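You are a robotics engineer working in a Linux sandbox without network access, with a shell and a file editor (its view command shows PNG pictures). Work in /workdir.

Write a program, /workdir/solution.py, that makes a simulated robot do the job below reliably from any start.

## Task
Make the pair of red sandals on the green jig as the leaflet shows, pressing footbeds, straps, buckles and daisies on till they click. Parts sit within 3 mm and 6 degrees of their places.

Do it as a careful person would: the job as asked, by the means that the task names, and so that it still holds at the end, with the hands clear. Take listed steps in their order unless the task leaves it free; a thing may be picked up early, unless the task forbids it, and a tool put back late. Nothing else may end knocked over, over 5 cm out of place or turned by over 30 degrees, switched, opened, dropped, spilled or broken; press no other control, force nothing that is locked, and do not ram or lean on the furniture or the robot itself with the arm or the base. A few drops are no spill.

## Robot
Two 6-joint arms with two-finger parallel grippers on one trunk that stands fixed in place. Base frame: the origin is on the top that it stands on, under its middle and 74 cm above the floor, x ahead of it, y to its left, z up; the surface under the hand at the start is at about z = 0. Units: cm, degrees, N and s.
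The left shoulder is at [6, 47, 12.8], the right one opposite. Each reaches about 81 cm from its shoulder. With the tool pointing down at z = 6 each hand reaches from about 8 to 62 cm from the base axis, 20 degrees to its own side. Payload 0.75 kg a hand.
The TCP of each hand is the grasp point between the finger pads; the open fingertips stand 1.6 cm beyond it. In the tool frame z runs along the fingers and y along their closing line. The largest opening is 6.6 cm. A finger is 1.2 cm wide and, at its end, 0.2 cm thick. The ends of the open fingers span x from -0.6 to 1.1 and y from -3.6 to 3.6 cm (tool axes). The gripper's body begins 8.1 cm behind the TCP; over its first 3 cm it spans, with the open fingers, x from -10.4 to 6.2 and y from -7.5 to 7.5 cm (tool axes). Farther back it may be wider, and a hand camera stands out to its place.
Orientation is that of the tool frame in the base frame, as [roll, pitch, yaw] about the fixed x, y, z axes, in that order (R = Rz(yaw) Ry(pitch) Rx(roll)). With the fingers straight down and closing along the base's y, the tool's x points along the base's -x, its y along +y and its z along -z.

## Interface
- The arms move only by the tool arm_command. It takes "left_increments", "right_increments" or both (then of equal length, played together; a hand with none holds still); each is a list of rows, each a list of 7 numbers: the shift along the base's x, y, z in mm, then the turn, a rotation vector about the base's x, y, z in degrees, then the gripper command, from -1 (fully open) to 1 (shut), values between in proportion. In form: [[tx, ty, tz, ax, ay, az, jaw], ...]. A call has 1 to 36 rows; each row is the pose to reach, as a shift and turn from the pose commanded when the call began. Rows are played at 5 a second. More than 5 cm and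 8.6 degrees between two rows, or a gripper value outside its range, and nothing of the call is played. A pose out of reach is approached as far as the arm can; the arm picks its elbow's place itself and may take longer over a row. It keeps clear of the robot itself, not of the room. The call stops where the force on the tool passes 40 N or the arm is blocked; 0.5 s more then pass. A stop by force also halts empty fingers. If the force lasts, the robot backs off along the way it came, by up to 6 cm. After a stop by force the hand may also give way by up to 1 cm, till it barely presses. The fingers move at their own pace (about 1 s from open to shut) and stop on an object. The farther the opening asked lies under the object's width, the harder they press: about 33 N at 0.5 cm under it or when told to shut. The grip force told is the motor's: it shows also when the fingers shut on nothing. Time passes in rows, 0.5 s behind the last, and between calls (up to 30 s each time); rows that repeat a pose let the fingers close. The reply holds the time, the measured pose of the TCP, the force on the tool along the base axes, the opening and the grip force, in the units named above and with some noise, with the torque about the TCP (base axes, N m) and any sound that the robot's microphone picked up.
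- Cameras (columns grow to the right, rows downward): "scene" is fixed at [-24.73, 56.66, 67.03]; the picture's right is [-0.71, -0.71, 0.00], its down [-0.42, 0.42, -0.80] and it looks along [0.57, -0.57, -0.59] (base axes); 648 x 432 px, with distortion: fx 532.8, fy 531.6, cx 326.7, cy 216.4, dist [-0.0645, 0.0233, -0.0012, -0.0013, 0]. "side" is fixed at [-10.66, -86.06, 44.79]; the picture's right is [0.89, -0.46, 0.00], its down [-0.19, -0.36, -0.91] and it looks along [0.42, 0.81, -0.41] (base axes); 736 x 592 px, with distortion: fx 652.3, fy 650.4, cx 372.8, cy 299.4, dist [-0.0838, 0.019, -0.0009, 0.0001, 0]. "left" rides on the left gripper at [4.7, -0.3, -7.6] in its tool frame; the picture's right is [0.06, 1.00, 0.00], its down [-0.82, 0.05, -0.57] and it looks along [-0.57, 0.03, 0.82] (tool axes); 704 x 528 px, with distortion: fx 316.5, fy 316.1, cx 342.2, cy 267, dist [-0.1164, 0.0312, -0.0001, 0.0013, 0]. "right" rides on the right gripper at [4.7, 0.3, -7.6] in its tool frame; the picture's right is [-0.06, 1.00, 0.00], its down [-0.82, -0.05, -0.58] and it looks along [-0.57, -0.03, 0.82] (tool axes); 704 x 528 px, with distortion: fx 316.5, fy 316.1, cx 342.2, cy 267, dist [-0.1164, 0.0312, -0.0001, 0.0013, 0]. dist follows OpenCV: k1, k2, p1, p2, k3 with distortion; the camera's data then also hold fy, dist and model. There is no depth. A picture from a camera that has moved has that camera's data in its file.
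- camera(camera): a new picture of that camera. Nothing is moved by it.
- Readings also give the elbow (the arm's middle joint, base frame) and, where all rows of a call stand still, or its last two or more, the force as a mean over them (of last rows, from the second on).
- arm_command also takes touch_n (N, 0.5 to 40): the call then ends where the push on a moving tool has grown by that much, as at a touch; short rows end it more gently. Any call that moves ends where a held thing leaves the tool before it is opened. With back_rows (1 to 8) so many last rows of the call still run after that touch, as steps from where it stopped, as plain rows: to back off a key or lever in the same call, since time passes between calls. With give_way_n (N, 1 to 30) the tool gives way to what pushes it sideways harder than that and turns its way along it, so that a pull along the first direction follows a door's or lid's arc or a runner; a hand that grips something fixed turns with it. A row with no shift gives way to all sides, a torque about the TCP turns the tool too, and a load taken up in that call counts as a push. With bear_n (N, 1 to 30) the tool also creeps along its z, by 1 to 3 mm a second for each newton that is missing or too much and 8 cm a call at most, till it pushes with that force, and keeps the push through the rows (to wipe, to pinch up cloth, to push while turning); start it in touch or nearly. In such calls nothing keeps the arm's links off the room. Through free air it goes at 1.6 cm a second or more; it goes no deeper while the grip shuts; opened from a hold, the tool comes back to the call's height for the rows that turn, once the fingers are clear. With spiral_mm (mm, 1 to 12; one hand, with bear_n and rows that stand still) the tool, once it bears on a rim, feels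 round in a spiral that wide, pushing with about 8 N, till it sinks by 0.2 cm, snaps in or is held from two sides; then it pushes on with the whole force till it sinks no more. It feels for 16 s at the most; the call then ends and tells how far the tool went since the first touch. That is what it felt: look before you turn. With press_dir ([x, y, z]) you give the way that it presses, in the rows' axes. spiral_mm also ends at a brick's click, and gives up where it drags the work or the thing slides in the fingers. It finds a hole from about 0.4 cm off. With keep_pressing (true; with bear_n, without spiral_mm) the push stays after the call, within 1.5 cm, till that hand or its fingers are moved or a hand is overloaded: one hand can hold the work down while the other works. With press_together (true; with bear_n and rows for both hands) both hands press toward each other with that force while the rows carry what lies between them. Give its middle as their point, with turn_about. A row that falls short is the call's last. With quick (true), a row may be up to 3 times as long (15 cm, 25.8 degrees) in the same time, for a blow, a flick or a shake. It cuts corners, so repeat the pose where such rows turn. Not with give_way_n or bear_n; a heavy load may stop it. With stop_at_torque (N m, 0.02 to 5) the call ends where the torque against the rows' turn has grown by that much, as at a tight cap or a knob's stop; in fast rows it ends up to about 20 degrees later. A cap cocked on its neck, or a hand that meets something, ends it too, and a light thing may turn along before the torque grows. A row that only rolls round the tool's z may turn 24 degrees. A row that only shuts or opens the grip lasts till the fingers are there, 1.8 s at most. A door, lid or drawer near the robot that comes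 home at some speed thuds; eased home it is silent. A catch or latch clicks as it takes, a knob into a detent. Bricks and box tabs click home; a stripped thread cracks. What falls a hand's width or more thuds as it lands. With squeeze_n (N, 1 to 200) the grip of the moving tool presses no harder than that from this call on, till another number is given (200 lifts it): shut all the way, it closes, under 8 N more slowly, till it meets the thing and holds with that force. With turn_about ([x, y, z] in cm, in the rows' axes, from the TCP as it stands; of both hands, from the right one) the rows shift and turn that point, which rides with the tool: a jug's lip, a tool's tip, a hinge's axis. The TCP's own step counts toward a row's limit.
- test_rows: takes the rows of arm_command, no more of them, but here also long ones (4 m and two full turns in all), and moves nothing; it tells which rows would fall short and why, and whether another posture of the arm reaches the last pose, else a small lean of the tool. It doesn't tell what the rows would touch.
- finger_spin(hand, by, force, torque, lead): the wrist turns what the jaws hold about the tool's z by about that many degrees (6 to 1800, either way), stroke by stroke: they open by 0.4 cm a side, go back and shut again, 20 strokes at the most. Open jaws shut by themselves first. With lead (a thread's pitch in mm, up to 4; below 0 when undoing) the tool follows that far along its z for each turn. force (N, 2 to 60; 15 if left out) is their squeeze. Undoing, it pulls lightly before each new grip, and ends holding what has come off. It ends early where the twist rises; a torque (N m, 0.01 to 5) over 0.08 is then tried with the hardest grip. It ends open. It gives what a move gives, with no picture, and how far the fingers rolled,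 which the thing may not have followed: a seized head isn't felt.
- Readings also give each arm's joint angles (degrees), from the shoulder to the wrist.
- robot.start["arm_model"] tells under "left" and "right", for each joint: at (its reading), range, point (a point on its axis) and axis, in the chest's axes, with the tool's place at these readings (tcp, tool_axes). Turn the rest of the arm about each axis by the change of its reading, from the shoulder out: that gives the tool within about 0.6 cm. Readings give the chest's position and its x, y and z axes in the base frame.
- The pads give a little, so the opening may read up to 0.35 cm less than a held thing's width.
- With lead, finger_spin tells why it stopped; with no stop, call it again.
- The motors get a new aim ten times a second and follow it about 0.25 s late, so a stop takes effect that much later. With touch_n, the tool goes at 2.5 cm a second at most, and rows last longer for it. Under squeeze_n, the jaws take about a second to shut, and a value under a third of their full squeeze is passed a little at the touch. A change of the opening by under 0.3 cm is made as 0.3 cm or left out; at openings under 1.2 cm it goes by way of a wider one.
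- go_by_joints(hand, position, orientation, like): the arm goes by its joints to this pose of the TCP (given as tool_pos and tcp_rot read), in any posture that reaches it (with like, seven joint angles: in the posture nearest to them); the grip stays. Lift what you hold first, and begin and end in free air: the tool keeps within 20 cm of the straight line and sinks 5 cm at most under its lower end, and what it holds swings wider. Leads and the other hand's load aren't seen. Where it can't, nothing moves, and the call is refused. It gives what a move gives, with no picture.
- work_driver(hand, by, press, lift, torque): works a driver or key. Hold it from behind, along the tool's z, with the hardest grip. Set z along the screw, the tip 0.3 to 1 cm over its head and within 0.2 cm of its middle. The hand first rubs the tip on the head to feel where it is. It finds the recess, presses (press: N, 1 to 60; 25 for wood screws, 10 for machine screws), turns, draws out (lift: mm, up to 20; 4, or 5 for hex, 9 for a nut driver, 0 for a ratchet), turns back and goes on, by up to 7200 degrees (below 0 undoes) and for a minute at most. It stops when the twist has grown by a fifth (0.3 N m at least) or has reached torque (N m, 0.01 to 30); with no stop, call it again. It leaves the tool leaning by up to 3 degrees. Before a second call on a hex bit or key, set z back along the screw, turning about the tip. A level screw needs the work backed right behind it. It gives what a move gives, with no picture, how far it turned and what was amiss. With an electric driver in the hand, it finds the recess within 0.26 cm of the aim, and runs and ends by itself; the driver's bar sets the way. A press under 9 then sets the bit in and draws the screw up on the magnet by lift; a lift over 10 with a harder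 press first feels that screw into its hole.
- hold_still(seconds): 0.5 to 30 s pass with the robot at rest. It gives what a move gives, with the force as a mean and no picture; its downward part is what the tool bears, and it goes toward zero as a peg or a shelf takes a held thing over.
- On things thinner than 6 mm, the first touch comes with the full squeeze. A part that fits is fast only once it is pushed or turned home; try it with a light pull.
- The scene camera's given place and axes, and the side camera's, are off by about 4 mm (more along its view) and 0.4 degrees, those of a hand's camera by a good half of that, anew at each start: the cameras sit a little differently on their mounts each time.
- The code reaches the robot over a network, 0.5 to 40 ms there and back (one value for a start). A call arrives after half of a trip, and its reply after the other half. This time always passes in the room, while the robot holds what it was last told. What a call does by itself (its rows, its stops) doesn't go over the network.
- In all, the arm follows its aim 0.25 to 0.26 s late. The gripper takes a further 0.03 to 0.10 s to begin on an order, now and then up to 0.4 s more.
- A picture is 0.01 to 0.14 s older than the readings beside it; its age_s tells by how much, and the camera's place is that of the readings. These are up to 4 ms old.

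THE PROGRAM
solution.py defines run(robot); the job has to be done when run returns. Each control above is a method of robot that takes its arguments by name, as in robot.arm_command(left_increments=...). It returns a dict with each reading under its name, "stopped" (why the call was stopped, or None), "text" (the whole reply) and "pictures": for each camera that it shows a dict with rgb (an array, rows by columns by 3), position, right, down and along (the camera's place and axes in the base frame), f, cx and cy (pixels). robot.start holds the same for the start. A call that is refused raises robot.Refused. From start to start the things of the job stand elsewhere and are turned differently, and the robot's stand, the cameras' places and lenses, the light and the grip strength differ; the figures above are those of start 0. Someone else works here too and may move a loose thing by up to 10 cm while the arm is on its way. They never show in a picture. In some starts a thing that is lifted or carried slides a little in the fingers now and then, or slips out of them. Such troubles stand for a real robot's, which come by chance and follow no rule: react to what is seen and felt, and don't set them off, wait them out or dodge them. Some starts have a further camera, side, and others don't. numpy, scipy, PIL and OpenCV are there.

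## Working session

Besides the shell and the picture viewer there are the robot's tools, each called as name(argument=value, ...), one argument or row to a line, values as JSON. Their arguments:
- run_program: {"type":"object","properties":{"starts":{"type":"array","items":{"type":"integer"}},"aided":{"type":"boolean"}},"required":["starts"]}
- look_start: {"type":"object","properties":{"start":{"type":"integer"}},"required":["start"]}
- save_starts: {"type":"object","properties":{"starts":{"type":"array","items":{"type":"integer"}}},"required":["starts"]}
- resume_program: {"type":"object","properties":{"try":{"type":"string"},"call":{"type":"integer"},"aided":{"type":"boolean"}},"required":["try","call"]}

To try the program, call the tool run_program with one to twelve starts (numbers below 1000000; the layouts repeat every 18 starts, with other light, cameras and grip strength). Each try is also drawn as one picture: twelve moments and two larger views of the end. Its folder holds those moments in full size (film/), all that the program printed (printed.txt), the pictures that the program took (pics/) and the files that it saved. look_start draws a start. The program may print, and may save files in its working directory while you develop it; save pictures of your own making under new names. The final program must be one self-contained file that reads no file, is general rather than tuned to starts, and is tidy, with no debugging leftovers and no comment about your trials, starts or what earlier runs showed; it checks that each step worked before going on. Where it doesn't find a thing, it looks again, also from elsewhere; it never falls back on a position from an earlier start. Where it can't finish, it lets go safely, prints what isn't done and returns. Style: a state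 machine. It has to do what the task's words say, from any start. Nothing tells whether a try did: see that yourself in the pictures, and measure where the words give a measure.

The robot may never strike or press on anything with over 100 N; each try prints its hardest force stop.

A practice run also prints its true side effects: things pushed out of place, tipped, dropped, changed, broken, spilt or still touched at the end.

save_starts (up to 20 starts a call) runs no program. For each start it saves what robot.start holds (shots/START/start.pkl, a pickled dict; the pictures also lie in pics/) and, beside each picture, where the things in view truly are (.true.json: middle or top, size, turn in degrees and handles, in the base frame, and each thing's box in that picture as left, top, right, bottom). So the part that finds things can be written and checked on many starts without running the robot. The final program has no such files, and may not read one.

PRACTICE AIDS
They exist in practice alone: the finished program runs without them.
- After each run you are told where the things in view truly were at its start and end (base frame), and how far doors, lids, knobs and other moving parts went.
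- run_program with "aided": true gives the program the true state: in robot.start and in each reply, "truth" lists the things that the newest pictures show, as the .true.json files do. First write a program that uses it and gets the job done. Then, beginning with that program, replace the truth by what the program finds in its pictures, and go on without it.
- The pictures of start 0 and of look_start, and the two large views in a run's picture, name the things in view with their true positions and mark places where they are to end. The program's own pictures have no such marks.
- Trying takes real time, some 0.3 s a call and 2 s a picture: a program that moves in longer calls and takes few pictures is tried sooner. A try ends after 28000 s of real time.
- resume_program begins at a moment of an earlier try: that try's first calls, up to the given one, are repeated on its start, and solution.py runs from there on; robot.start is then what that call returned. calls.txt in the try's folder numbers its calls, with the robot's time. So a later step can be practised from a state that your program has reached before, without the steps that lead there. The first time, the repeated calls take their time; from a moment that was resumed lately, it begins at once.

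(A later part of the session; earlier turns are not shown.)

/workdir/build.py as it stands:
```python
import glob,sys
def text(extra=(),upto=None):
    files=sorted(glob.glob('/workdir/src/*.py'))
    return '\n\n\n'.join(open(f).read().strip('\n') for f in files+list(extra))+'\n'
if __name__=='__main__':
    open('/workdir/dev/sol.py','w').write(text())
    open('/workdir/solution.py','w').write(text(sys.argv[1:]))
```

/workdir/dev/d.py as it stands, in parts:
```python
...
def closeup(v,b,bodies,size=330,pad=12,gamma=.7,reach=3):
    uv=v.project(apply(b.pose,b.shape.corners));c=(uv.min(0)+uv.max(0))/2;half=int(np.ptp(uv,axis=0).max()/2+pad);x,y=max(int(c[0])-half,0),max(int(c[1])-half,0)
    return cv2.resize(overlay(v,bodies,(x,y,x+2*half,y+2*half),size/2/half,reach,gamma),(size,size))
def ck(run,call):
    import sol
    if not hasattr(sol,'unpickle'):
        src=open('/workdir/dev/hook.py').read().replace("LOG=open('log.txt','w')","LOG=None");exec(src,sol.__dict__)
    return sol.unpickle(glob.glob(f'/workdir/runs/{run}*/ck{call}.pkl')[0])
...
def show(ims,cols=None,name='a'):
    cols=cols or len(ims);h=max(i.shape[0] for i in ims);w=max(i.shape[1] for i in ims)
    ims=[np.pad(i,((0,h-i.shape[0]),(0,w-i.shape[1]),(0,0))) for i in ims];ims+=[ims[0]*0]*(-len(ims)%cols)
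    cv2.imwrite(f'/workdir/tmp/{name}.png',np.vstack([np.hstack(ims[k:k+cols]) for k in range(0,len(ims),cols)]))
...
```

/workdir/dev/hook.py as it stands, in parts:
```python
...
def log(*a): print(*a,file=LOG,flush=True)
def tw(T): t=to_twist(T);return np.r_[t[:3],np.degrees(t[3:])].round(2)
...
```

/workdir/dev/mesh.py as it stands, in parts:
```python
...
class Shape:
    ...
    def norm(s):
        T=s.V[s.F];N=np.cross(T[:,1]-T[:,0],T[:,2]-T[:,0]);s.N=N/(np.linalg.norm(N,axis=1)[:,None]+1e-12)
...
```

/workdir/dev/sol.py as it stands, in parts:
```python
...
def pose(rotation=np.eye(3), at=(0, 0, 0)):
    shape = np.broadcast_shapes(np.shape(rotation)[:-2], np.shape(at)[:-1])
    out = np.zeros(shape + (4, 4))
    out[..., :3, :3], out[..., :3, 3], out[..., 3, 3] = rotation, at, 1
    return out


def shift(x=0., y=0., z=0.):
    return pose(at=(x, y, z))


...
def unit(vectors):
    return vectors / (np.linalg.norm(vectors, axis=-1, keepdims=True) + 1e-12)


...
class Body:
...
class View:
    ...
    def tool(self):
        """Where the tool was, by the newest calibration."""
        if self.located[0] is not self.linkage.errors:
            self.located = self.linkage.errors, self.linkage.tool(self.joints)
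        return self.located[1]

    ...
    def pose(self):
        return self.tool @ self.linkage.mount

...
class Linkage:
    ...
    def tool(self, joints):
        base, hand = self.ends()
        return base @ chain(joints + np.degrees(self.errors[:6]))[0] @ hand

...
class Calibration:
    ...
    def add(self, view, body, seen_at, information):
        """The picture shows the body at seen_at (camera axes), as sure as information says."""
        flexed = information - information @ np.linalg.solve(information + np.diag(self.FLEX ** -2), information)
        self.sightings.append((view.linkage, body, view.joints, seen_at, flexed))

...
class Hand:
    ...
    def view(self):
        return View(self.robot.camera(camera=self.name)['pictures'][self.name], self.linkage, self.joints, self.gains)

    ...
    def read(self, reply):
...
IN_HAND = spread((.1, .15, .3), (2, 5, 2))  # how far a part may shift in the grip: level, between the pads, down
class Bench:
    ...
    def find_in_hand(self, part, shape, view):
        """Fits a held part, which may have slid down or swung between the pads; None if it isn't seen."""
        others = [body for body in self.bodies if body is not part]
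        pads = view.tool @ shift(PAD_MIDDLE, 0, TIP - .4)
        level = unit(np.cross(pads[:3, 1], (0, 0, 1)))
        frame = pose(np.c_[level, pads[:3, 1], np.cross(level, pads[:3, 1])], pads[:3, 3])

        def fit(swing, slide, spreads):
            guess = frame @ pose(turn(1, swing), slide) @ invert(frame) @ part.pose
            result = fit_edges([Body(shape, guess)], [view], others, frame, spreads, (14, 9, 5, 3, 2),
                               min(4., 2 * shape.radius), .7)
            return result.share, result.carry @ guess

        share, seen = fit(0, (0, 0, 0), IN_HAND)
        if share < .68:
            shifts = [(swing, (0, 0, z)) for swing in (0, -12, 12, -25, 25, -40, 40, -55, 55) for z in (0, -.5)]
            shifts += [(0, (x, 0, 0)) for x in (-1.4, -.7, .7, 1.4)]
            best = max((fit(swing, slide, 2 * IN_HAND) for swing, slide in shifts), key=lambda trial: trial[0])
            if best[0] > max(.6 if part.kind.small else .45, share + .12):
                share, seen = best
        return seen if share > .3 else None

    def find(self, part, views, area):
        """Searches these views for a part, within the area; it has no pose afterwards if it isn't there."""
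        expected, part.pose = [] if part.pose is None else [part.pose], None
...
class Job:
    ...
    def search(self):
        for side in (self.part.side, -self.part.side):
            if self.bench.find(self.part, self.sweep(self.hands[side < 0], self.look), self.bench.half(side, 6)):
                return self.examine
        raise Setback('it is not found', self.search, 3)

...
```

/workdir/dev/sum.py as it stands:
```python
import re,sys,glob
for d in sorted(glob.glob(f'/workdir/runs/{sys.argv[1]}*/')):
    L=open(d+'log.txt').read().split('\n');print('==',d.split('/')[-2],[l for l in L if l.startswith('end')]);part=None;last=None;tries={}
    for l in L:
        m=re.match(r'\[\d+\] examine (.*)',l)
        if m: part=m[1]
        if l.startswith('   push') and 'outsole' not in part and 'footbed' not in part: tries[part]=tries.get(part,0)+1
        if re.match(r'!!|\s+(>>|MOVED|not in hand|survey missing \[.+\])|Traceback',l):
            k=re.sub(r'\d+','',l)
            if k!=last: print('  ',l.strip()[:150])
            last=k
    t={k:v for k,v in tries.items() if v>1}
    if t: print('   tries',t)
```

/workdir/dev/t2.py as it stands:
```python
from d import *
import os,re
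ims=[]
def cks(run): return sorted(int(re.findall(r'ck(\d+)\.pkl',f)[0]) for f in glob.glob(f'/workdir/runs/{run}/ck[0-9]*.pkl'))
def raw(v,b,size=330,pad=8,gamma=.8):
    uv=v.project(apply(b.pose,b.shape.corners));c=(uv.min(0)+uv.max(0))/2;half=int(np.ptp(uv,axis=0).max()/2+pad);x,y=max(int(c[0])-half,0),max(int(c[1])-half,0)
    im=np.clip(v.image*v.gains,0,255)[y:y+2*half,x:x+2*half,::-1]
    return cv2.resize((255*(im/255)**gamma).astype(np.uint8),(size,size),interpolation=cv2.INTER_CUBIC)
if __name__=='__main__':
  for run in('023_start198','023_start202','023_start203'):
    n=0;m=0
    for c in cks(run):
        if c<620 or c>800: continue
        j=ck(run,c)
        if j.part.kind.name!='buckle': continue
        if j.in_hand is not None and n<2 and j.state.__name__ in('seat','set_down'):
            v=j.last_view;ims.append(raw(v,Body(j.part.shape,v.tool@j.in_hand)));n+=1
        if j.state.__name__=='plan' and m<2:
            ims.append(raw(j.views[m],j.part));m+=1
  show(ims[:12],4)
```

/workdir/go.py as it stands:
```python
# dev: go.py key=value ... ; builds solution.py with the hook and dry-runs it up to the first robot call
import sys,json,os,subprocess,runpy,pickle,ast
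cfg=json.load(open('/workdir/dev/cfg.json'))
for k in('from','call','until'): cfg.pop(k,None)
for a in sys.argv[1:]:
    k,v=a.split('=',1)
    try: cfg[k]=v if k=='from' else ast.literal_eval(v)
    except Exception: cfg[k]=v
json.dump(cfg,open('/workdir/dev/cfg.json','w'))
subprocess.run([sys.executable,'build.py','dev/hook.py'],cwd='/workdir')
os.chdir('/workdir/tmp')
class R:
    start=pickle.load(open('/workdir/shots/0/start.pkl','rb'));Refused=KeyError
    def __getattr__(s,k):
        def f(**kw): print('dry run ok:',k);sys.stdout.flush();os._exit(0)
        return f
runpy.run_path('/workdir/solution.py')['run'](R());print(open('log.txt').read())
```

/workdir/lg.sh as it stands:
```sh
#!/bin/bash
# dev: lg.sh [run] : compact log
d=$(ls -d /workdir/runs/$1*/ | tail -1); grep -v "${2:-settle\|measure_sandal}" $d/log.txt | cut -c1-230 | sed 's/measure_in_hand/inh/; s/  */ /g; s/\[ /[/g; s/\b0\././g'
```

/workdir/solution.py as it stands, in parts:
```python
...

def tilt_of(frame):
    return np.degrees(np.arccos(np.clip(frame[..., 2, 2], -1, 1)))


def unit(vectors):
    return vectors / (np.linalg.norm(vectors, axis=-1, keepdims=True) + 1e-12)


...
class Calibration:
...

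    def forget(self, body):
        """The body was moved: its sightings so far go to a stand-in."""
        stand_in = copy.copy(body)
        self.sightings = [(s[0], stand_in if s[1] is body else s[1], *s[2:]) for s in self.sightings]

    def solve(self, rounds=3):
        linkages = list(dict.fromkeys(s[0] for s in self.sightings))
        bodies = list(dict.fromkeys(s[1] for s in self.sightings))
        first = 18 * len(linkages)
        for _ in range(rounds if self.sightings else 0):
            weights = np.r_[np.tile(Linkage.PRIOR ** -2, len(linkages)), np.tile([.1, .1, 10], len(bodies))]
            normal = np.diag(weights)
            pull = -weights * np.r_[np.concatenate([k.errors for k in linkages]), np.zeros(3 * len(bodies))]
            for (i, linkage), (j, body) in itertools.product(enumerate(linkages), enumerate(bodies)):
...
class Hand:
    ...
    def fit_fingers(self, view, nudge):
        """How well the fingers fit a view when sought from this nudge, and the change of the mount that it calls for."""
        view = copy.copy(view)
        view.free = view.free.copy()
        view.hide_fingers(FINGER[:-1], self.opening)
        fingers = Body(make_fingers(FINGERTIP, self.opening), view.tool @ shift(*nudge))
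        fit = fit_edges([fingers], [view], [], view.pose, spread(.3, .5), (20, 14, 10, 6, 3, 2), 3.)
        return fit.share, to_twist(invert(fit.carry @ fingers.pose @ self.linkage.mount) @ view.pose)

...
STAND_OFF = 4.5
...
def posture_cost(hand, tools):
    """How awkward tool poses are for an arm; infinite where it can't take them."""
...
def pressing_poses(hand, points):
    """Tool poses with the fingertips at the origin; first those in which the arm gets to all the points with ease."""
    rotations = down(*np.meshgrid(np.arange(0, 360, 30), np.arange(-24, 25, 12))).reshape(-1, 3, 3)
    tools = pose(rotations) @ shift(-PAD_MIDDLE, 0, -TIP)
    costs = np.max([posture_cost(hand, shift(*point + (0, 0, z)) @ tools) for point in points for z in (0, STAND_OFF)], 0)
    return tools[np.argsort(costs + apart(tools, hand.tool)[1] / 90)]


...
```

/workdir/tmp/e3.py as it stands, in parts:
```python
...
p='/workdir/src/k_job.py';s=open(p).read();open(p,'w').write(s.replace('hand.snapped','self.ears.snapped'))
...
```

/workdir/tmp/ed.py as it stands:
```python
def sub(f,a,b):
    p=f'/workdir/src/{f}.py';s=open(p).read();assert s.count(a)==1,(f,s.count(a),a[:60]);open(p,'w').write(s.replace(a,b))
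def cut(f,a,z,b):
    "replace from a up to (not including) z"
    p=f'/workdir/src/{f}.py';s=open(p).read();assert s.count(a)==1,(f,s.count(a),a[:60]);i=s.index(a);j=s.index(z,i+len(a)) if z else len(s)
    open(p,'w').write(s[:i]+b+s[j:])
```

```bash
cd /workdir; python dev/sum.py 032
```

```text
== 032_start218 ['end 885 1348.0 cpu 150 MB 484 missing []']
   !! [696] examine left buckle: Blocked out of reach
== 032_start219 ['end 876 1348.8 cpu 162 MB 403 missing []']
   !! [368] approach left instep strap: Setback it has been moved
   !! [825] carry right daisy: Setback no place for it as it is held
   tries {'right daisy': 2}
== 032_start220 ['end 915 1359.4 cpu 167 MB 402 missing []']
   >> 97 stopped in row 9 (left hand): the held thing left the tool; the commanded pose is now the measured one
   !! [97] pick left outsole: Blocked stopped in row 9 (left hand): the held thing left the tool; the commanded pose is now the measured o
   !! [811] examine left daisy: Setback it is not where it was
== 032_start221 ['end 830 1248.0 cpu 146 MB 401 missing []']
== 032_start222 ['end 861 1318.0 cpu 155 MB 485 missing []']
   !! [276] approach left heel strap: Setback it has been moved
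== 032_start223 ['end 857 1275.1 cpu 155 MB 401 missing []']
```

```bash
cd /workdir; ./lg.sh 032_start218 | grep -A9 -m1 'examine left buckle' | cut -c1-150; sed -n '694,700p' runs/032_start218/calls.txt | cut -c1-420; ./lg.sh 032_start219 | grep -A22 -m1 'examine right daisy' | cut -c1-150
```

```text
[682] examine left buckle
!! [696] examine left buckle: Blocked out of reach
[698] examine left buckle
!! [700] examine left buckle: Blocked out of reach
[702] examine left buckle
!! [708] examine left buckle: Blocked out of reach
[710] examine left buckle
 examine .95 f0.89 true [18.7, 37.8, 1.2] y-94.0 t0 me [19.05 37.85 1.22] y85 t0
 choose_step left w2.4 tilt 15>15 True
 measure_load .96 [.11 .01 -.17 .72 .81 .44] o2.3
694 1061.2 s test_rows
695 1061.3 s test_rows
696 1064.7 s arm_command
697 1066.8 s arm_command
698 1067.6 s go_by_joints
699 1067.7 s test_rows
700 1069.1 s arm_command
[789] examine right daisy
 examine .83 f0.77 true [29.0, -31.2, 1.3] y36.0 t0 me [30.09 -31.19 1.15] y-144 t0
 choose_step right w1.9 tilt 22>23 True
 measure_load .78 [.05 -. .03 .25 .36 -.2 ] o1.81
 measure_load .66/.76 [-.18 -.02 .37 -.06 6.66 .64] o1.81
 measure_load .65/.75 [-.18 -.01 .58 -.02 1.69 .4 ] o1.81
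 push [.05 -.08 .28] 4:7/-.13 7:16/-.17 10:15/-.70 [.28 -.7 ] -
 measure_load .35/.92 [-.54 -.05 -. -1.25 44.62 2.22] o1.81
 choose_step False
!! [825] carry right daisy: Setback no place for it as it is held
[831] examine right daisy
 examine .62 f0.50 true [13.3, .0, .5] y87.0 t0 me [13.98 -.1 .36] y-93 t0
 choose_step right w1.9 tilt 23>23 True
 measure_load .61/.69 [-.1 -.04 .34 -.5 4.06 1.47] o1.84
 measure_load .78 [.07 .03 .09 .91 -.02 -2.64] o1.84
 measure_load .65/.75 [.04 .01 .08 .43 2.4 -1.69] o1.84
 push [.01 .02 .14] 4:7/.02 [-.06 .01] SNAP
 inspect .94 [.09 -.03 -.05 -.13 -.78 3.14] sandal [.14 -.12 -.22] true [34.2, -.8, 7.7] y92.0 t0 me [35.01 -.72 7.76] y-90 t0
end 876 1348.8 cpu 162 MB 403 missing []
```

```bash
cd /workdir/dev; cat > t6.py <<'E'
from t2 import *
ims=[];run='032_start219'
for c in cks(run):
    if c<789: continue
    j=ck(run,c);p=j.part;b=j.bench;s=j.state.__name__
    if s in('carry','seat','inspect') and len(ims)<12:
        v=j.last_view;T=j.in_hand if j.in_hand is not None else None
        if T is None: continue
        q=Body(p.shape,v.tool@T);print(c,s,tw(T@j.step.grasp.tool))
        ims+=[raw(v,q,260,25),closeup(v,q,[q],260,25)]
show(ims[::2]+ims[1::2],len(ims)//2)
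E
python t6.py
```

```text
808 carry [ 0.05 -0.    0.03  0.25  0.36 -0.2 ]
811 seat [-0.18 -0.02  0.37 -0.06  6.66  0.64]
825 carry [-0.54 -0.05 -0.   -1.25 44.62  2.22]
852 carry [-0.1  -0.04  0.34 -0.5   4.06  1.47]
855 seat [ 0.07  0.03  0.09  0.91 -0.02 -2.64]
```

View /workdir/tmp/a.png

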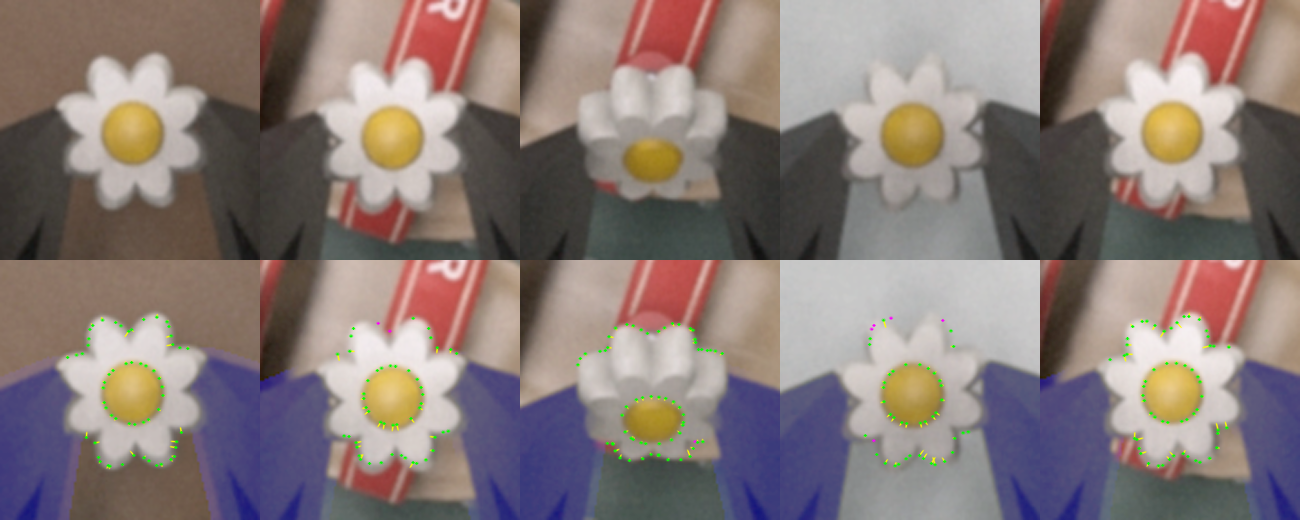

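```bash
cd /workdir; cat > dev/sm.py <<'E'
import re,glob,sys,numpy as np
np.set_printoptions(precision=2,suppress=True,linewidth=200)
rows=[]
for f in sorted(glob.glob('/workdir/runs/0*/log.txt')):
    if f.split('/')[-2][:3] not in sys.argv[1].split(','): continue
    part='';zs=[]
    for l in open(f):
        m=re.match(r'\[\d+\] examine (.*)',l)
        if m: part=m[1];zs=[]
        if 'daisy' in part or 'buckle' in part:
            m=re.search(r'measure_load \S+ \[(.*)\]',l)
            if m: zs.append(float(m[1].split()[2]))
            if l.startswith('   push') and zs:
                h=re.findall(r'/(-?\d\.\d+)',l);rows.append((part.split()[1],zs[0],zs[-1],float(h[-1]),'SNAP' in l))
for k in('buckle','daisy'):
    a=np.array([r[1:] for r in rows if r[0]==k],float);ok=a[:,3]>0
    print(k,len(a),'fails',(~ok).sum(),'z mean/sd',a[ok,1].mean().round(2),a[ok,1].std().round(2),'snap h',a[ok,2].mean().round(2),a[ok,2].std().round(2),'h-z sd',(a[ok,2]+.92*a[ok,1]).mean().round(2),(a[ok,2]+.92*a[ok,1]).std().round(2))
    print(a[~ok,:3].tolist())
E
python dev/sm.py 025,027,028,029,031,032
```

```text
buckle 43 fails 1 z mean/sd -0.24 0.08 snap h 0.35 0.03 h-z sd 0.13 0.07
[[-0.08, -0.14, 0.61]]
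daisy 42 fails 2 z mean/sd -0.01 0.08 snap h 0.02 0.08 h-z sd 0.02 0.11
[[0.1, -0.05, 0.36], [0.03, 0.58, -0.7]]
```

```bash
cd /workdir/tmp; cat > e4.py <<'E'
from ed import *
sub('i_bench',"""                share, seen = best
""","""                share, seen = best
        if part.kind.small:  # it cannot have slid far away from the camera without falling out
            rays = np.array([part.middle, Body(shape, seen).middle]) - view.pose[:3, 3]
            seen = shift(*unit(rays[1]) * min(0, .12 - np.diff(np.linalg.norm(rays, axis=1))[0])) @ seen
""")
E
python e4.py; cd ..; python go.py | tail -1
```

```text
dry run ok: go_by_joints
```

run_program(
  starts=[224,225,226,227,228,229],
  aided=true,
)

```text
start 224: the program ran to its end; ended at 1330 s after 872 calls; force stops 0; side effects: none; picture: runs/033_start224/film.png
truly, at the start (base frame, cm): sandal jig middle [35.4, 0.0, 1.3], turned -90.0 degrees; left child outsole middle [40.2, 19.0, 2.3], turned -90.0 degrees; right child outsole middle [40.2, -20.8, 2.3], turned -93.0 degrees; left child footbed middle [40.2, 28.7, 2.4], turned -90.0 degrees; heel strap middle [26.2, 19.0, 3.1], turned -90.0 degrees; left instep strap middle [26.5, 27.5, 3.4], turned -90.0 degrees; buckle middle [28.5, 39.1, 1.2], turned 52.0 degrees; left toe strap middle [39.8, 40.8, 1.3], turned -119.0 degrees; daisy button middle [50.7, 37.6, 0.9], turned 61.0 degrees; right child footbed middle [39.7, -30.4, 2.4], turned -93.0 degrees; heel strap middle [26.2, -20.1, 3.1], turned -93.0 degrees; right instep strap middle [25.3, -31.7, 1.9], turned -106.0 degrees; buckle middle [48.9, -38.4, 1.2], turned -27.0 degrees; right toe strap middle [22.7, -39.2, 1.6], turned 17.0 degrees; daisy button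 middle [34.2, -37.8, 1.3], turned -149.0 degrees; left sandal board middle [36.0, 27.5, 0.8], turned -90.0 degrees
truly, at the end (base frame, cm): sandal jig middle [35.4, 0.0, 1.3], turned -90.0 degrees; left child outsole middle [35.7, 5.6, 2.6], turned -90.0 degrees; right child outsole middle [35.7, -5.5, 2.6], turned -90.0 degrees; left child footbed middle [35.7, 5.6, 3.7], turned -90.0 degrees; heel strap middle [29.5, 5.6, 5.7], turned -89.0 degrees; left instep strap middle [35.1, 5.6, 6.1], turned -90.0 degrees; buckle middle [35.1, 5.9, 8.7], turned 89.0 degrees; left toe strap middle [39.2, 5.5, 5.6], turned -90.0 degrees; daisy button middle [39.3, 5.8, 7.7], turned -91.0 degrees; right child footbed middle [35.7, -5.5, 3.7], turned -90.0 degrees; heel strap middle [29.6, -5.5, 5.7], turned -90.0 degrees; right instep strap middle [35.2, -5.6, 6.1], turned -90.0 degrees; buckle middle [35.2, -5.9, 8.7], turned -88.0 degrees; right toe strap middle [39.3, -5.5, 5.5], turned -89.0 degrees; daisy button middle [39.3, -5.8, 7.7], turned 2.0 degrees; right sandal board middle [35.6, -29.1, 0.8], turned -93.0 degrees
right footbed: it has shifted in the fingers
left daisy: it has shifted in the fingers
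Both sandals are made.

start 225: the program ran to its end; ended at 1200 s after 810 calls; force stops 0; side effects: none; picture: runs/033_start225/film.png
truly, at the start (base frame, cm): sandal jig middle [30.4, 5.0, 1.3], turned -90.0 degrees; left child outsole middle [35.2, 24.0, 2.3], turned -90.0 degrees; right child outsole middle [35.2, -14.0, 2.3], turned -90.0 degrees; left child footbed middle [36.2, 35.7, 2.4], turned 99.0 degrees; heel strap middle [21.2, 24.0, 3.1], turned -90.0 degrees; left instep strap middle [21.5, 32.5, 3.4], turned -90.0 degrees; buckle middle [17.6, 39.0, 1.2], turned -50.0 degrees; left toe strap middle [35.8, 46.4, 1.3], turned 131.0 degrees; daisy button middle [40.5, 43.5, 1.3], turned 129.0 degrees; right child footbed middle [35.2, -23.7, 2.4], turned -90.0 degrees; heel strap middle [21.2, -14.0, 3.1], turned -90.0 degrees; right instep strap middle [21.5, -22.5, 3.4], turned -90.0 degrees; buckle middle [42.0, -31.8, 1.2], turned -48.0 degrees; right toe strap middle [17.0, -33.4, 1.1], turned -62.0 degrees; daisy button middle [17.9, -20.5, 1.3], turned 76.0 degrees; left sandal board middle [31.0, 32.5, 0.8], turned -90.0 degrees
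truly, at the end (base frame, cm): sandal jig middle [30.4, 5.0, 1.3], turned -90.0 degrees; left child outsole middle [30.7, 10.5, 2.6], turned -90.0 degrees; right child outsole middle [30.7, -0.6, 2.6], turned -90.0 degrees; left child footbed middle [30.7, 10.5, 3.7], turned -90.0 degrees; heel strap middle [24.6, 10.6, 5.7], turned -90.0 degrees; left instep strap middle [30.2, 10.6, 6.1], turned -90.0 degrees; buckle middle [30.2, 10.9, 8.7], turned 88.0 degrees; left toe strap middle [34.3, 10.5, 5.6], turned -90.0 degrees; daisy button middle [34.3, 10.8, 7.7], turned -89.0 degrees; right child footbed middle [30.7, -0.6, 3.7], turned -90.0 degrees; heel strap middle [24.6, -0.6, 5.7], turned -89.0 degrees; right instep strap middle [30.2, -0.7, 6.1], turned -90.0 degrees; buckle middle [30.2, -1.0, 8.7], turned -88.0 degrees; right toe strap middle [34.3, -0.5, 5.5], turned -89.0 degrees; daisy button middle [34.3, -0.8, 7.7], turned -178.0 degrees; left sandal board middle [31.0, 32.5, 0.8], turned -90.0 degrees
Both sandals are made.

start 226: the program ran to its end; ended at 1229 s after 795 calls; force stops 0; side effects: none; picture: runs/033_start226/film.png
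truly, at the start (base frame, cm): sandal jig middle [30.4, 5.0, 1.3], turned -90.0 degrees; left child outsole middle [35.2, 24.0, 2.3], turned -90.0 degrees; right child outsole middle [35.2, -14.0, 2.3], turned -90.0 degrees; left child footbed middle [35.2, 33.7, 2.4], turned -90.0 degrees; heel strap middle [21.2, 24.0, 3.1], turned -90.0 degrees; left instep strap middle [21.9, 35.2, 1.9], turned 157.0 degrees; buckle middle [39.5, 41.4, 1.2], turned 91.0 degrees; left toe strap middle [24.4, 46.1, 1.4], turned 104.0 degrees; daisy button middle [43.0, 44.0, 1.3], turned -93.0 degrees; right child footbed middle [35.2, -23.7, 2.4], turned -90.0 degrees; heel strap middle [20.1, -13.5, 3.1], turned -70.0 degrees; right instep strap middle [21.5, -22.5, 3.4], turned -90.0 degrees; buckle middle [28.1, -35.9, 0.9], turned 81.0 degrees; right toe strap middle [15.1, -29.3, 0.9], turned 84.0 degrees; daisy button middle [41.6, -32.0, 1.3], turned -39.0 degrees; left sandal board middle [31.0, 32.5, 0.8], turned -90.0 degrees
truly, at the end (base frame, cm): sandal jig middle [30.4, 5.0, 1.3], turned -90.0 degrees; left child outsole middle [30.7, 10.5, 2.6], turned -89.0 degrees; right child outsole middle [30.7, -0.5, 2.6], turned -90.0 degrees; left child footbed middle [30.7, 10.5, 3.7], turned -89.0 degrees; heel strap middle [24.6, 10.5, 5.7], turned -89.0 degrees; left instep strap middle [30.2, 10.6, 6.1], turned -89.0 degrees; buckle middle [30.2, 10.9, 8.7], turned -90.0 degrees; left toe strap middle [34.3, 10.5, 5.6], turned -90.0 degrees; daisy button middle [34.3, 10.8, 7.7], turned 44.0 degrees; right child footbed middle [30.7, -0.5, 3.7], turned -90.0 degrees; heel strap middle [24.6, -0.6, 5.7], turned -90.0 degrees; right instep strap middle [30.2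, -0.6, 6.1], turned -90.0 degrees; buckle middle [30.2, -0.9, 8.7], turned -89.0 degrees; right toe strap middle [34.3, -0.5, 5.5], turned -90.0 degrees; daisy button middle [34.3, -0.8, 7.7], turned 1.0 degrees; left sandal board middle [31.0, 32.5, 0.8], turned -90.0 degrees
Both sandals are made.

start 227: the program ran to its end; ended at 1269 s after 859 calls; force stops 0; side effects: none; picture: runs/033_start227/film.png
truly, at the start (base frame, cm): sandal jig middle [30.4, 5.0, 1.3], turned -90.0 degrees; left child outsole middle [34.8, 24.5, 2.3], turned -91.0 degrees; right child outsole middle [35.2, -14.0, 2.3], turned -90.0 degrees; left child footbed middle [34.9, 34.2, 2.4], turned -91.0 degrees; heel strap middle [20.8, 24.7, 3.1], turned -91.0 degrees; left instep strap middle [21.2, 33.2, 3.4], turned -91.0 degrees; buckle middle [28.0, 46.0, 1.0], turned -92.0 degrees; left toe strap middle [37.7, 41.4, 1.6], turned -40.0 degrees; daisy button middle [43.9, 44.6, 1.3], turned 115.0 degrees; right child footbed middle [35.2, -23.7, 2.4], turned -90.0 degrees; heel strap middle [21.2, -14.0, 3.1], turned -90.0 degrees; right instep strap middle [22.2, -21.1, 1.9], turned -42.0 degrees; buckle middle [30.0, -35.7, 0.9], turned 13.0 degrees; right toe strap middle [9.7, -29.5, 0.8], turned 103.0 degrees; daisy button middle [36.2, -36.0, 0.5], turned 83.0 degrees; left sandal board middle [30.7, 33.0, 0.8], turned -91.0 degrees
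truly, at the end (base frame, cm): sandal jig middle [30.4, 5.0, 1.3], turned -90.0 degrees; left child outsole middle [30.7, 10.6, 2.6], turned -90.0 degrees; right child outsole middle [30.6, -0.5, 2.6], turned -91.0 degrees; left child footbed middle [30.7, 10.6, 3.7], turned -90.0 degrees; heel strap middle [24.6, 10.6, 5.7], turned -90.0 degrees; left instep strap middle [30.2, 10.7, 6.1], turned -90.0 degrees; buckle middle [30.2, 11.0, 8.7], turned 88.0 degrees; left toe strap middle [34.3, 10.5, 5.6], turned -90.0 degrees; daisy button middle [34.3, 10.8, 7.7], turned 134.0 degrees; right child footbed middle [30.6, -0.5, 3.7], turned -91.0 degrees; heel strap middle [24.5, -0.5, 5.7], turned -91.0 degrees; right instep strap middle [30.1, -0.6, 6.1], turned -90.0 degrees; buckle middle [30.1, -0.9, 8.7], turned 89.0 degrees; right toe strap middle [34.2, -0.5, 5.5], turned -90.0 degrees; daisy button middle [34.2, -0.8, 7.7], turned 90.0 degrees; left sandal board middle [30.7, 33.0, 0.8], turned -91.0 degrees
left heel strap: it has been moved
left daisy: it has shifted in the fingers
Both sandals are made.

start 228: the program ran to its end; ended at 1589 s after 1060 calls; force stops 0; side effects: none; picture: runs/033_start228/film.png
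truly, at the start (base frame, cm): sandal jig middle [31.8, -6.2, 1.3], turned 173.0 degrees; left child outsole middle [40.2, 14.0, 2.3], turned -90.0 degrees; right child outsole middle [40.2, -24.0, 2.3], turned -90.0 degrees; left child footbed middle [40.2, 23.7, 2.4], turned -90.0 degrees; heel strap middle [26.7, 9.5, 2.9], turned -109.0 degrees; left instep strap middle [26.5, 22.5, 3.4], turned -90.0 degrees; buckle middle [22.5, 34.9, 1.2], turned 104.0 degrees; left toe strap middle [28.0, 31.9, 1.6], turned -33.0 degrees; daisy button middle [22.5, 25.8, 1.3], turned -47.0 degrees; right child footbed middle [40.2, -33.7, 2.4], turned -90.0 degrees; heel strap middle [26.2, -24.0, 3.1], turned -90.0 degrees; right instep strap middle [26.5, -32.5, 3.4], turned -90.0 degrees; buckle middle [41.0, -42.2, 1.2], turned -46.0 degrees; right toe strap middle [6.8, -32.2, 0.8], turned -124.0 degrees; daisy button middle [22.4, -45.7, 0.9], turned -65.0 degrees; left sandal board middle [36.0, 22.5, 0.8], turned -90.0 degrees
truly, at the end (base frame, cm): sandal jig middle [31.8, -6.2, 1.3], turned 173.0 degrees; left child outsole middle [37.2, -7.1, 2.6], turned 173.0 degrees; right child outsole middle [26.3, -5.9, 2.6], turned 173.0 degrees; left child footbed middle [37.2, -7.1, 3.7], turned 173.0 degrees; heel strap middle [38.0, -1.0, 5.7], turned 172.0 degrees; left instep strap middle [37.3, -6.6, 6.1], turned 172.0 degrees; buckle middle [37.6, -6.6, 8.7], turned 172.0 degrees; left toe strap middle [36.7, -10.6, 5.6], turned 173.0 degrees; daisy button middle [37.0, -10.7, 7.7], turned -97.0 degrees; right child footbed middle [26.3, -5.9, 3.7], turned 173.0 degrees; heel strap middle [27.1, 0.2, 5.7], turned 173.0 degrees; right instep strap middle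 [26.3, -5.4, 6.1], turned 173.0 degrees; buckle middle [26.0, -5.3, 8.7], turned -6.0 degrees; right toe strap middle [26.0, -9.4, 5.5], turned 173.0 degrees; daisy button middle [25.7, -9.4, 7.7], turned -141.0 degrees; right sandal board middle [36.0, -32.5, 0.8], turned -90.0 degrees
left outsole: stopped in row 5 (left hand): the held thing left the tool; the commanded pose is now the measured one
right heel strap: it has been moved
right toe strap: out of reach
Both sandals are made.

start 229: the program ran to its end; ended at 1246 s after 828 calls; force stops 0; side effects: none; picture: runs/033_start229/film.png
truly, at the start (base frame, cm): sandal jig middle [30.4, 5.0, 1.3], turned -90.0 degrees; left child outsole middle [35.2, 24.0, 2.3], turned -90.0 degrees; right child outsole middle [35.2, -16.2, 2.3], turned -91.0 degrees; left child footbed middle [35.2, 33.7, 2.4], turned -90.0 degrees; heel strap middle [20.8, 21.9, 3.1], turned 13.0 degrees; left instep strap middle [21.5, 32.5, 3.4], turned -90.0 degrees; buckle middle [25.0, 44.9, 1.2], turned -152.0 degrees; left toe strap middle [42.0, 40.0, 1.6], turned 178.0 degrees; daisy button middle [17.3, 42.9, 1.3], turned -165.0 degrees; right child footbed middle [35.1, -25.9, 2.4], turned -91.0 degrees; heel strap middle [20.9, -13.6, 3.1], turned 114.0 degrees; right instep strap middle [21.4, -24.6, 3.4], turned -91.0 degrees; buckle middle [40.0, -35.2, 1.2], turned -74.0 degrees; right toe strap middle [16.3, -26.7, 1.4], turned -97.0 degrees; daisy button middle [32.9, -34.4, 1.3], turned 51.0 degrees; right sandal board middle [30.9, -24.7, 0.8], turned -91.0 degrees
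truly, at the end (base frame, cm): sandal jig middle [30.4, 5.0, 1.3], turned -90.0 degrees; left child outsole middle [30.8, 10.4, 2.6], turned -89.0 degrees; right child outsole middle [30.6, -0.5, 2.6], turned -91.0 degrees; left child footbed middle [30.8, 10.4, 3.7], turned -90.0 degrees; heel strap middle [24.6, 10.4, 5.7], turned -90.0 degrees; left instep strap middle [30.2, 10.5, 6.1], turned -90.0 degrees; buckle middle [30.2, 10.8, 8.7], turned -91.0 degrees; left toe strap middle [34.3, 10.4, 5.6], turned -90.0 degrees; daisy button middle [34.3, 10.7, 7.7], turned -179.0 degrees; right child footbed middle [30.6, -0.5, 3.7], turned -91.0 degrees; heel strap middle [24.5, -0.5, 5.7], turned -91.0 degrees; right instep strap middle [30.1, -0.6, 6.1], turned -90.0 degrees; buckle middle [30.1, -0.9, 8.7], turned 91.0 degrees; right toe strap middle [34.2, -0.5, 5.5], turned -90.0 degrees; daisy button middle [34.2, -0.8, 7.7], turned 45.0 degrees; left sandal board middle [30.9, 32.8, 0.8], turned -91.0 degrees
left daisy: no place for it as it is held
Both sandals are made.
```

```bash
cd /workdir; python dev/sum.py 033
```

```text
== 033_start224 ['end 872 1329.6 cpu 179 MB 401 missing []']
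   !! [239] carry right footbed: Setback it has shifted in the fingers
   !! [771] carry left daisy: Setback it has shifted in the fingers
== 033_start225 ['end 810 1200.2 cpu 157 MB 425 missing []']
== 033_start226 ['end 795 1229.2 cpu 156 MB 404 missing []']
== 033_start227 ['end 859 1269.1 cpu 167 MB 400 missing []']
   !! [288] approach left heel strap: Setback it has been moved
   !! [787] carry left daisy: Setback it has shifted in the fingers
== 033_start228 ['end 1060 1589.4 cpu 209 MB 486 missing []']
   >> 100 stopped in row 5 (left hand): the held thing left the tool; the commanded pose is now the measured one
   !! [100] pick left outsole: Blocked stopped in row 5 (left hand): the held thing left the tool; the commanded pose is now the measured o
   !! [535] approach right heel strap: Setback it has been moved
   !! [779] pick right toe strap: Blocked out of reach
== 033_start229 ['end 828 1245.8 cpu 164 MB 399 missing []']
   !! [739] carry left daisy: Setback no place for it as it is held
```

```bash
cd /workdir; for s in 224 227 229; do ./lg.sh 033_start$s | awk '/examine left daisy/{p=1} /examine right daisy/{p=0} p' | cut -c1-120; done
```

```text
[746] examine left daisy
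 examine .65 f0.82 true [50.7, 37.6, .9] y61.0 t74 me [50.7 37.26 .98] y-91 t107
 choose_step left w1.9 tilt 21>31 [13.71 18.66 1.02]
 measure_load .38/.55 [.05 -.11 -.07 .17 .32 -.32] o1.8
 measure_load .61/.74 [.18 -.27 .03 .43 -8.25 -.69] o1.8
!! [771] carry left daisy: Setback it has shifted in the fingers
 choose_step left w1.9 tilt 31>37 [13.71 18.66 1.02]
 measure_load .57/.78 [-.01 .03 .11 .32 -1.1 -1.21] o1.8
[781] examine left daisy
 examine .79 f0.82 true [14.6, 19.2, .9] y-70.0 t74 me [14.55 18.97 .99] y-50 t73
 choose_step left w1.9 tilt 29>45 True
 measure_load .91 [.09 -.02 -.05 -.62 -2.45 .04] o1.8
 measure_load .85 [.07 -.01 -.07 -.34 -.99 .11] o1.8
 measure_load .88 [.08 -.01 -.08 -.25 -1.56 .57] o1.8
 push [.04 -.02 .4 ] 4:8/.09 [.02 .05] SNAP
 inspect .94 [-.03 .04 -.1 -.39 .53 -.84] sandal [-.15 -.1 -.08] true [39.3, 5.8, 7.7] y-91.0 t0 me [39.18 5.5 7.76] y-4
[764] examine left daisy
 examine .84 f0.83 true [43.9, 44.6, 1.3] y115.0 t0 me [44.35 44.73 1.27] y160 t0
 choose_step left w1.9 tilt 23>22 True
 measure_load .76 [-.2 .03 .13 .09 7.98 -.78] o1.81
 choose_step left w1.9 tilt 23>15 True
 measure_load .65/.77 [.41 -.01 -.18 -.37 -16.14 -.08] o1.81
!! [787] carry left daisy: Setback it has shifted in the fingers
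 choose_step left w1.9 tilt 14>31 True
 measure_load .72 [-.07 -.03 -.01 -.61 4.51 1.17] o1.81
 measure_load .66/.76 [-.06 -.02 -.04 -.32 4.48 .81] o1.81
 push [.13 -.1 .49] 4:11/.48 7:12/.15 [.04 .12] SNAP
 inspect .93 [-.03 -.1 -.05 .47 -. -.08] sandal [-.14 -.03 -.29] true [34.3, 10.8, 7.7] y134.0 t0 me [34.66 10.92 7.76] 
[717] examine left daisy
 examine .82 f0.83 true [17.3, 42.9, 1.3] y-165.0 t0 me [17.89 43. 1.26] y-30 t0
 choose_step left w1.9 tilt 22>23 True
 measure_load .31/.92 [1.29 -.02 -.05 -.97 -42.52 4.67] o1.82
 choose_step False
!! [739] carry left daisy: Setback no place for it as it is held
[745] examine left daisy
 examine .89 f0.86 true [35.4, 32.8, 1.3] y-165.0 t0 me [35.88 32.81 1.24] y-75 t0
 choose_step left w1.9 tilt 22>23 True
 measure_load .72 [. .01 -.09 .25 -.09 -.83] o1.82
 measure_load .63/.69 [-.01 -.01 -.09 -.41 .58 .84] o1.82
 measure_load .65/.71 [-.01 -.01 -.1 -.31 .72 .75] o1.82
 push [-.02 .02 .17] 4:13/.07 [-.05 -.02] SNAP
 inspect .90 [-.03 .01 -.06 -.52 .04 1.45] sandal [. .01 .18] true [34.3, 10.7, 7.7] y-179.0 t0 me [34.7 10.64 7.76] y-9
```

```bash
cd /workdir/dev; cat > t6.py <<'E'
from t2 import *
ims=[]
for run,lo,hi in(('033_start224',746,780),('033_start227',764,800),('033_start229',717,744)):
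  for c in cks(run):
    if not lo<c<hi: continue
    j=ck(run,c);p=j.part;b=j.bench;s=j.state.__name__
    if s in('carry','seat','set_down') and len(ims)<14:
        v=j.last_view;T=j.in_hand
        if T is None: continue
        q=Body(p.shape,v.tool@T);print(run,c,s,tw(T@j.step.grasp.tool))
        ims+=[raw(v,q,200,25),closeup(v,q,[q],200,25)]
show(ims[::2]+ims[1::2],len(ims)//2)
E
python t6.py
```

```text
033_start224 767 carry [ 0.05 -0.11 -0.07  0.17  0.32 -0.32]
033_start224 771 carry [ 0.18 -0.27  0.03  0.43 -8.25 -0.69]
033_start224 775 set_down [-0.01  0.03  0.11  0.32 -1.1  -1.21]
033_start227 783 carry [-0.2   0.03  0.13  0.09  7.98 -0.78]
033_start227 787 carry [  0.41  -0.01  -0.18  -0.37 -16.14  -0.08]
033_start227 791 seat [-0.07 -0.03 -0.01 -0.61  4.51  1.17]
033_start229 739 carry [  1.29  -0.02  -0.05  -0.97 -42.52   4.67]
```

View /workdir/tmp/a.png

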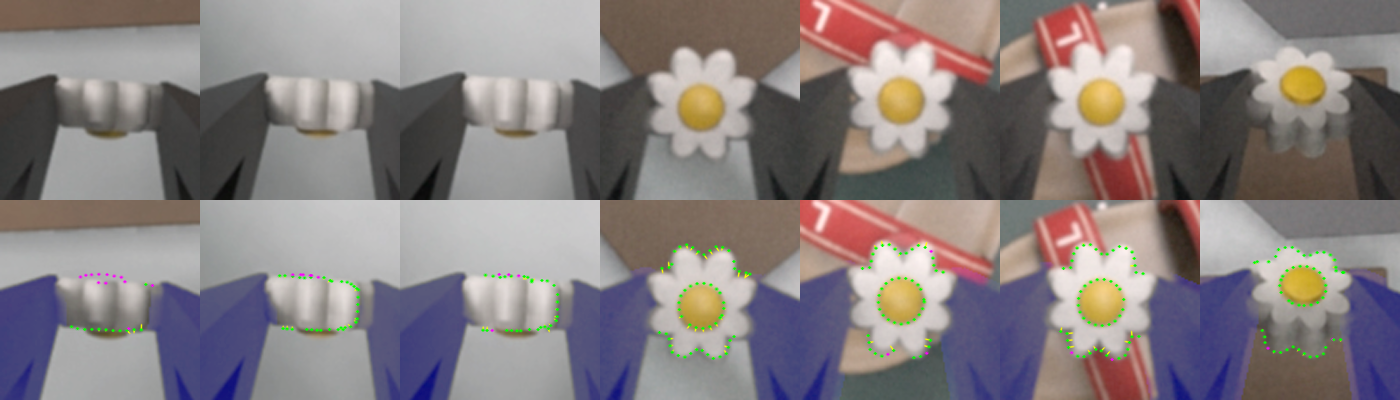

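```bash
cd /workdir/tmp; cat > e5.py <<'E'
from ed import *
sub('i_bench',"share, seen = fit(0, (0, 0, 0), IN_HAND)","share, seen = fit(0, (0, 0, 0), IN_HAND * ((1, 1, .6, 1, .3, 1) if part.kind.small else 1))")
E
python e5.py; cd ..; python build.py; awk 'length>120{print FILENAME": "FNR": "length}' src/*.py; python -m pyflakes solution.py 2>&1 | head; cat > dev/unused.py <<'E'
import ast,re,collections
s=open('/workdir/dev/sol.py').read();t=ast.parse(s);c=collections.Counter(re.findall(r'\w+',s));names=set()
for n in ast.walk(t):
    if isinstance(n,(ast.FunctionDef,ast.ClassDef)): names.add(n.name)
    if isinstance(n,ast.Name) and isinstance(n.ctx,ast.Store): names.add(n.id)
    if isinstance(n,ast.Attribute) and isinstance(n.ctx,ast.Store): names.add(n.attr)
    if isinstance(n,ast.alias): names.add(n.asname or n.name)
print(sorted(n for n in names if c[n]<2))
for f in ast.walk(t):
    if isinstance(f,ast.FunctionDef):
        st={n.id for n in ast.walk(f) if isinstance(n,ast.Name) and isinstance(n.ctx,ast.Store)}|{a.arg for a in f.args.args}
        ld={n.id for n in ast.walk(f) if isinstance(n,ast.Name) and isinstance(n.ctx,ast.Load)}
        if st-ld-{'_','self'}: print(f.name,st-ld-{'_','self'})
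E
python dev/unused.py
```

```text
src/f_hand.py: 59: 121
src/j_plan.py: 78: 122
python3.13: No module named pyflakes
['forget', 'tilt_of']
```

```bash
cd /workdir/tmp; cat > e6.py <<'E'
from ed import *
cut('d_kinematics',"    def forget(self, body):","    def solve(","")
cut('a_geometry',"def tilt_of(frame):","def unit(","")
sub('f_hand','"""How well the fingers fit a view when sought from this nudge, and the change of the mount that it calls for."""','"""How well the fingers fit a view when sought from this nudge, and how that would change the mount."""')
sub('j_plan',"""    costs = np.max([posture_cost(hand, shift(*point + (0, 0, z)) @ tools) for point in points for z in (0, STAND_OFF)], 0)
""","""    costs = np.max([posture_cost(hand, shift(*point + (0, 0, z)) @ tools)
                    for point in points for z in (0, STAND_OFF)], 0)
""")
sub('k_job',"""        \"\"\"The next part in the leaflet's order; after a pop, all that was pressed onto that footbed is tried again.\"\"\"""",
"""        \"\"\"Turns to the next part; after a pop, all that was pressed onto that footbed is tried again.\"\"\"""")
E
python e6.py; cd ..; T='def tilt_of(frame): return np.degrees(np.arccos(np.clip(frame[..., 2, 2], -1, 1)))'; echo "$T" >> dev/hook.py; echo "$T" >> dev/d.py; python build.py; awk 'length>120{print FILENAME": "FNR": "length}' solution.py; python dev/unused.py; cp solution.py sol_v2.py; grep -c . solution.py; grep -n "open(\|pickle" solution.py
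```

```text
[]
1713
```

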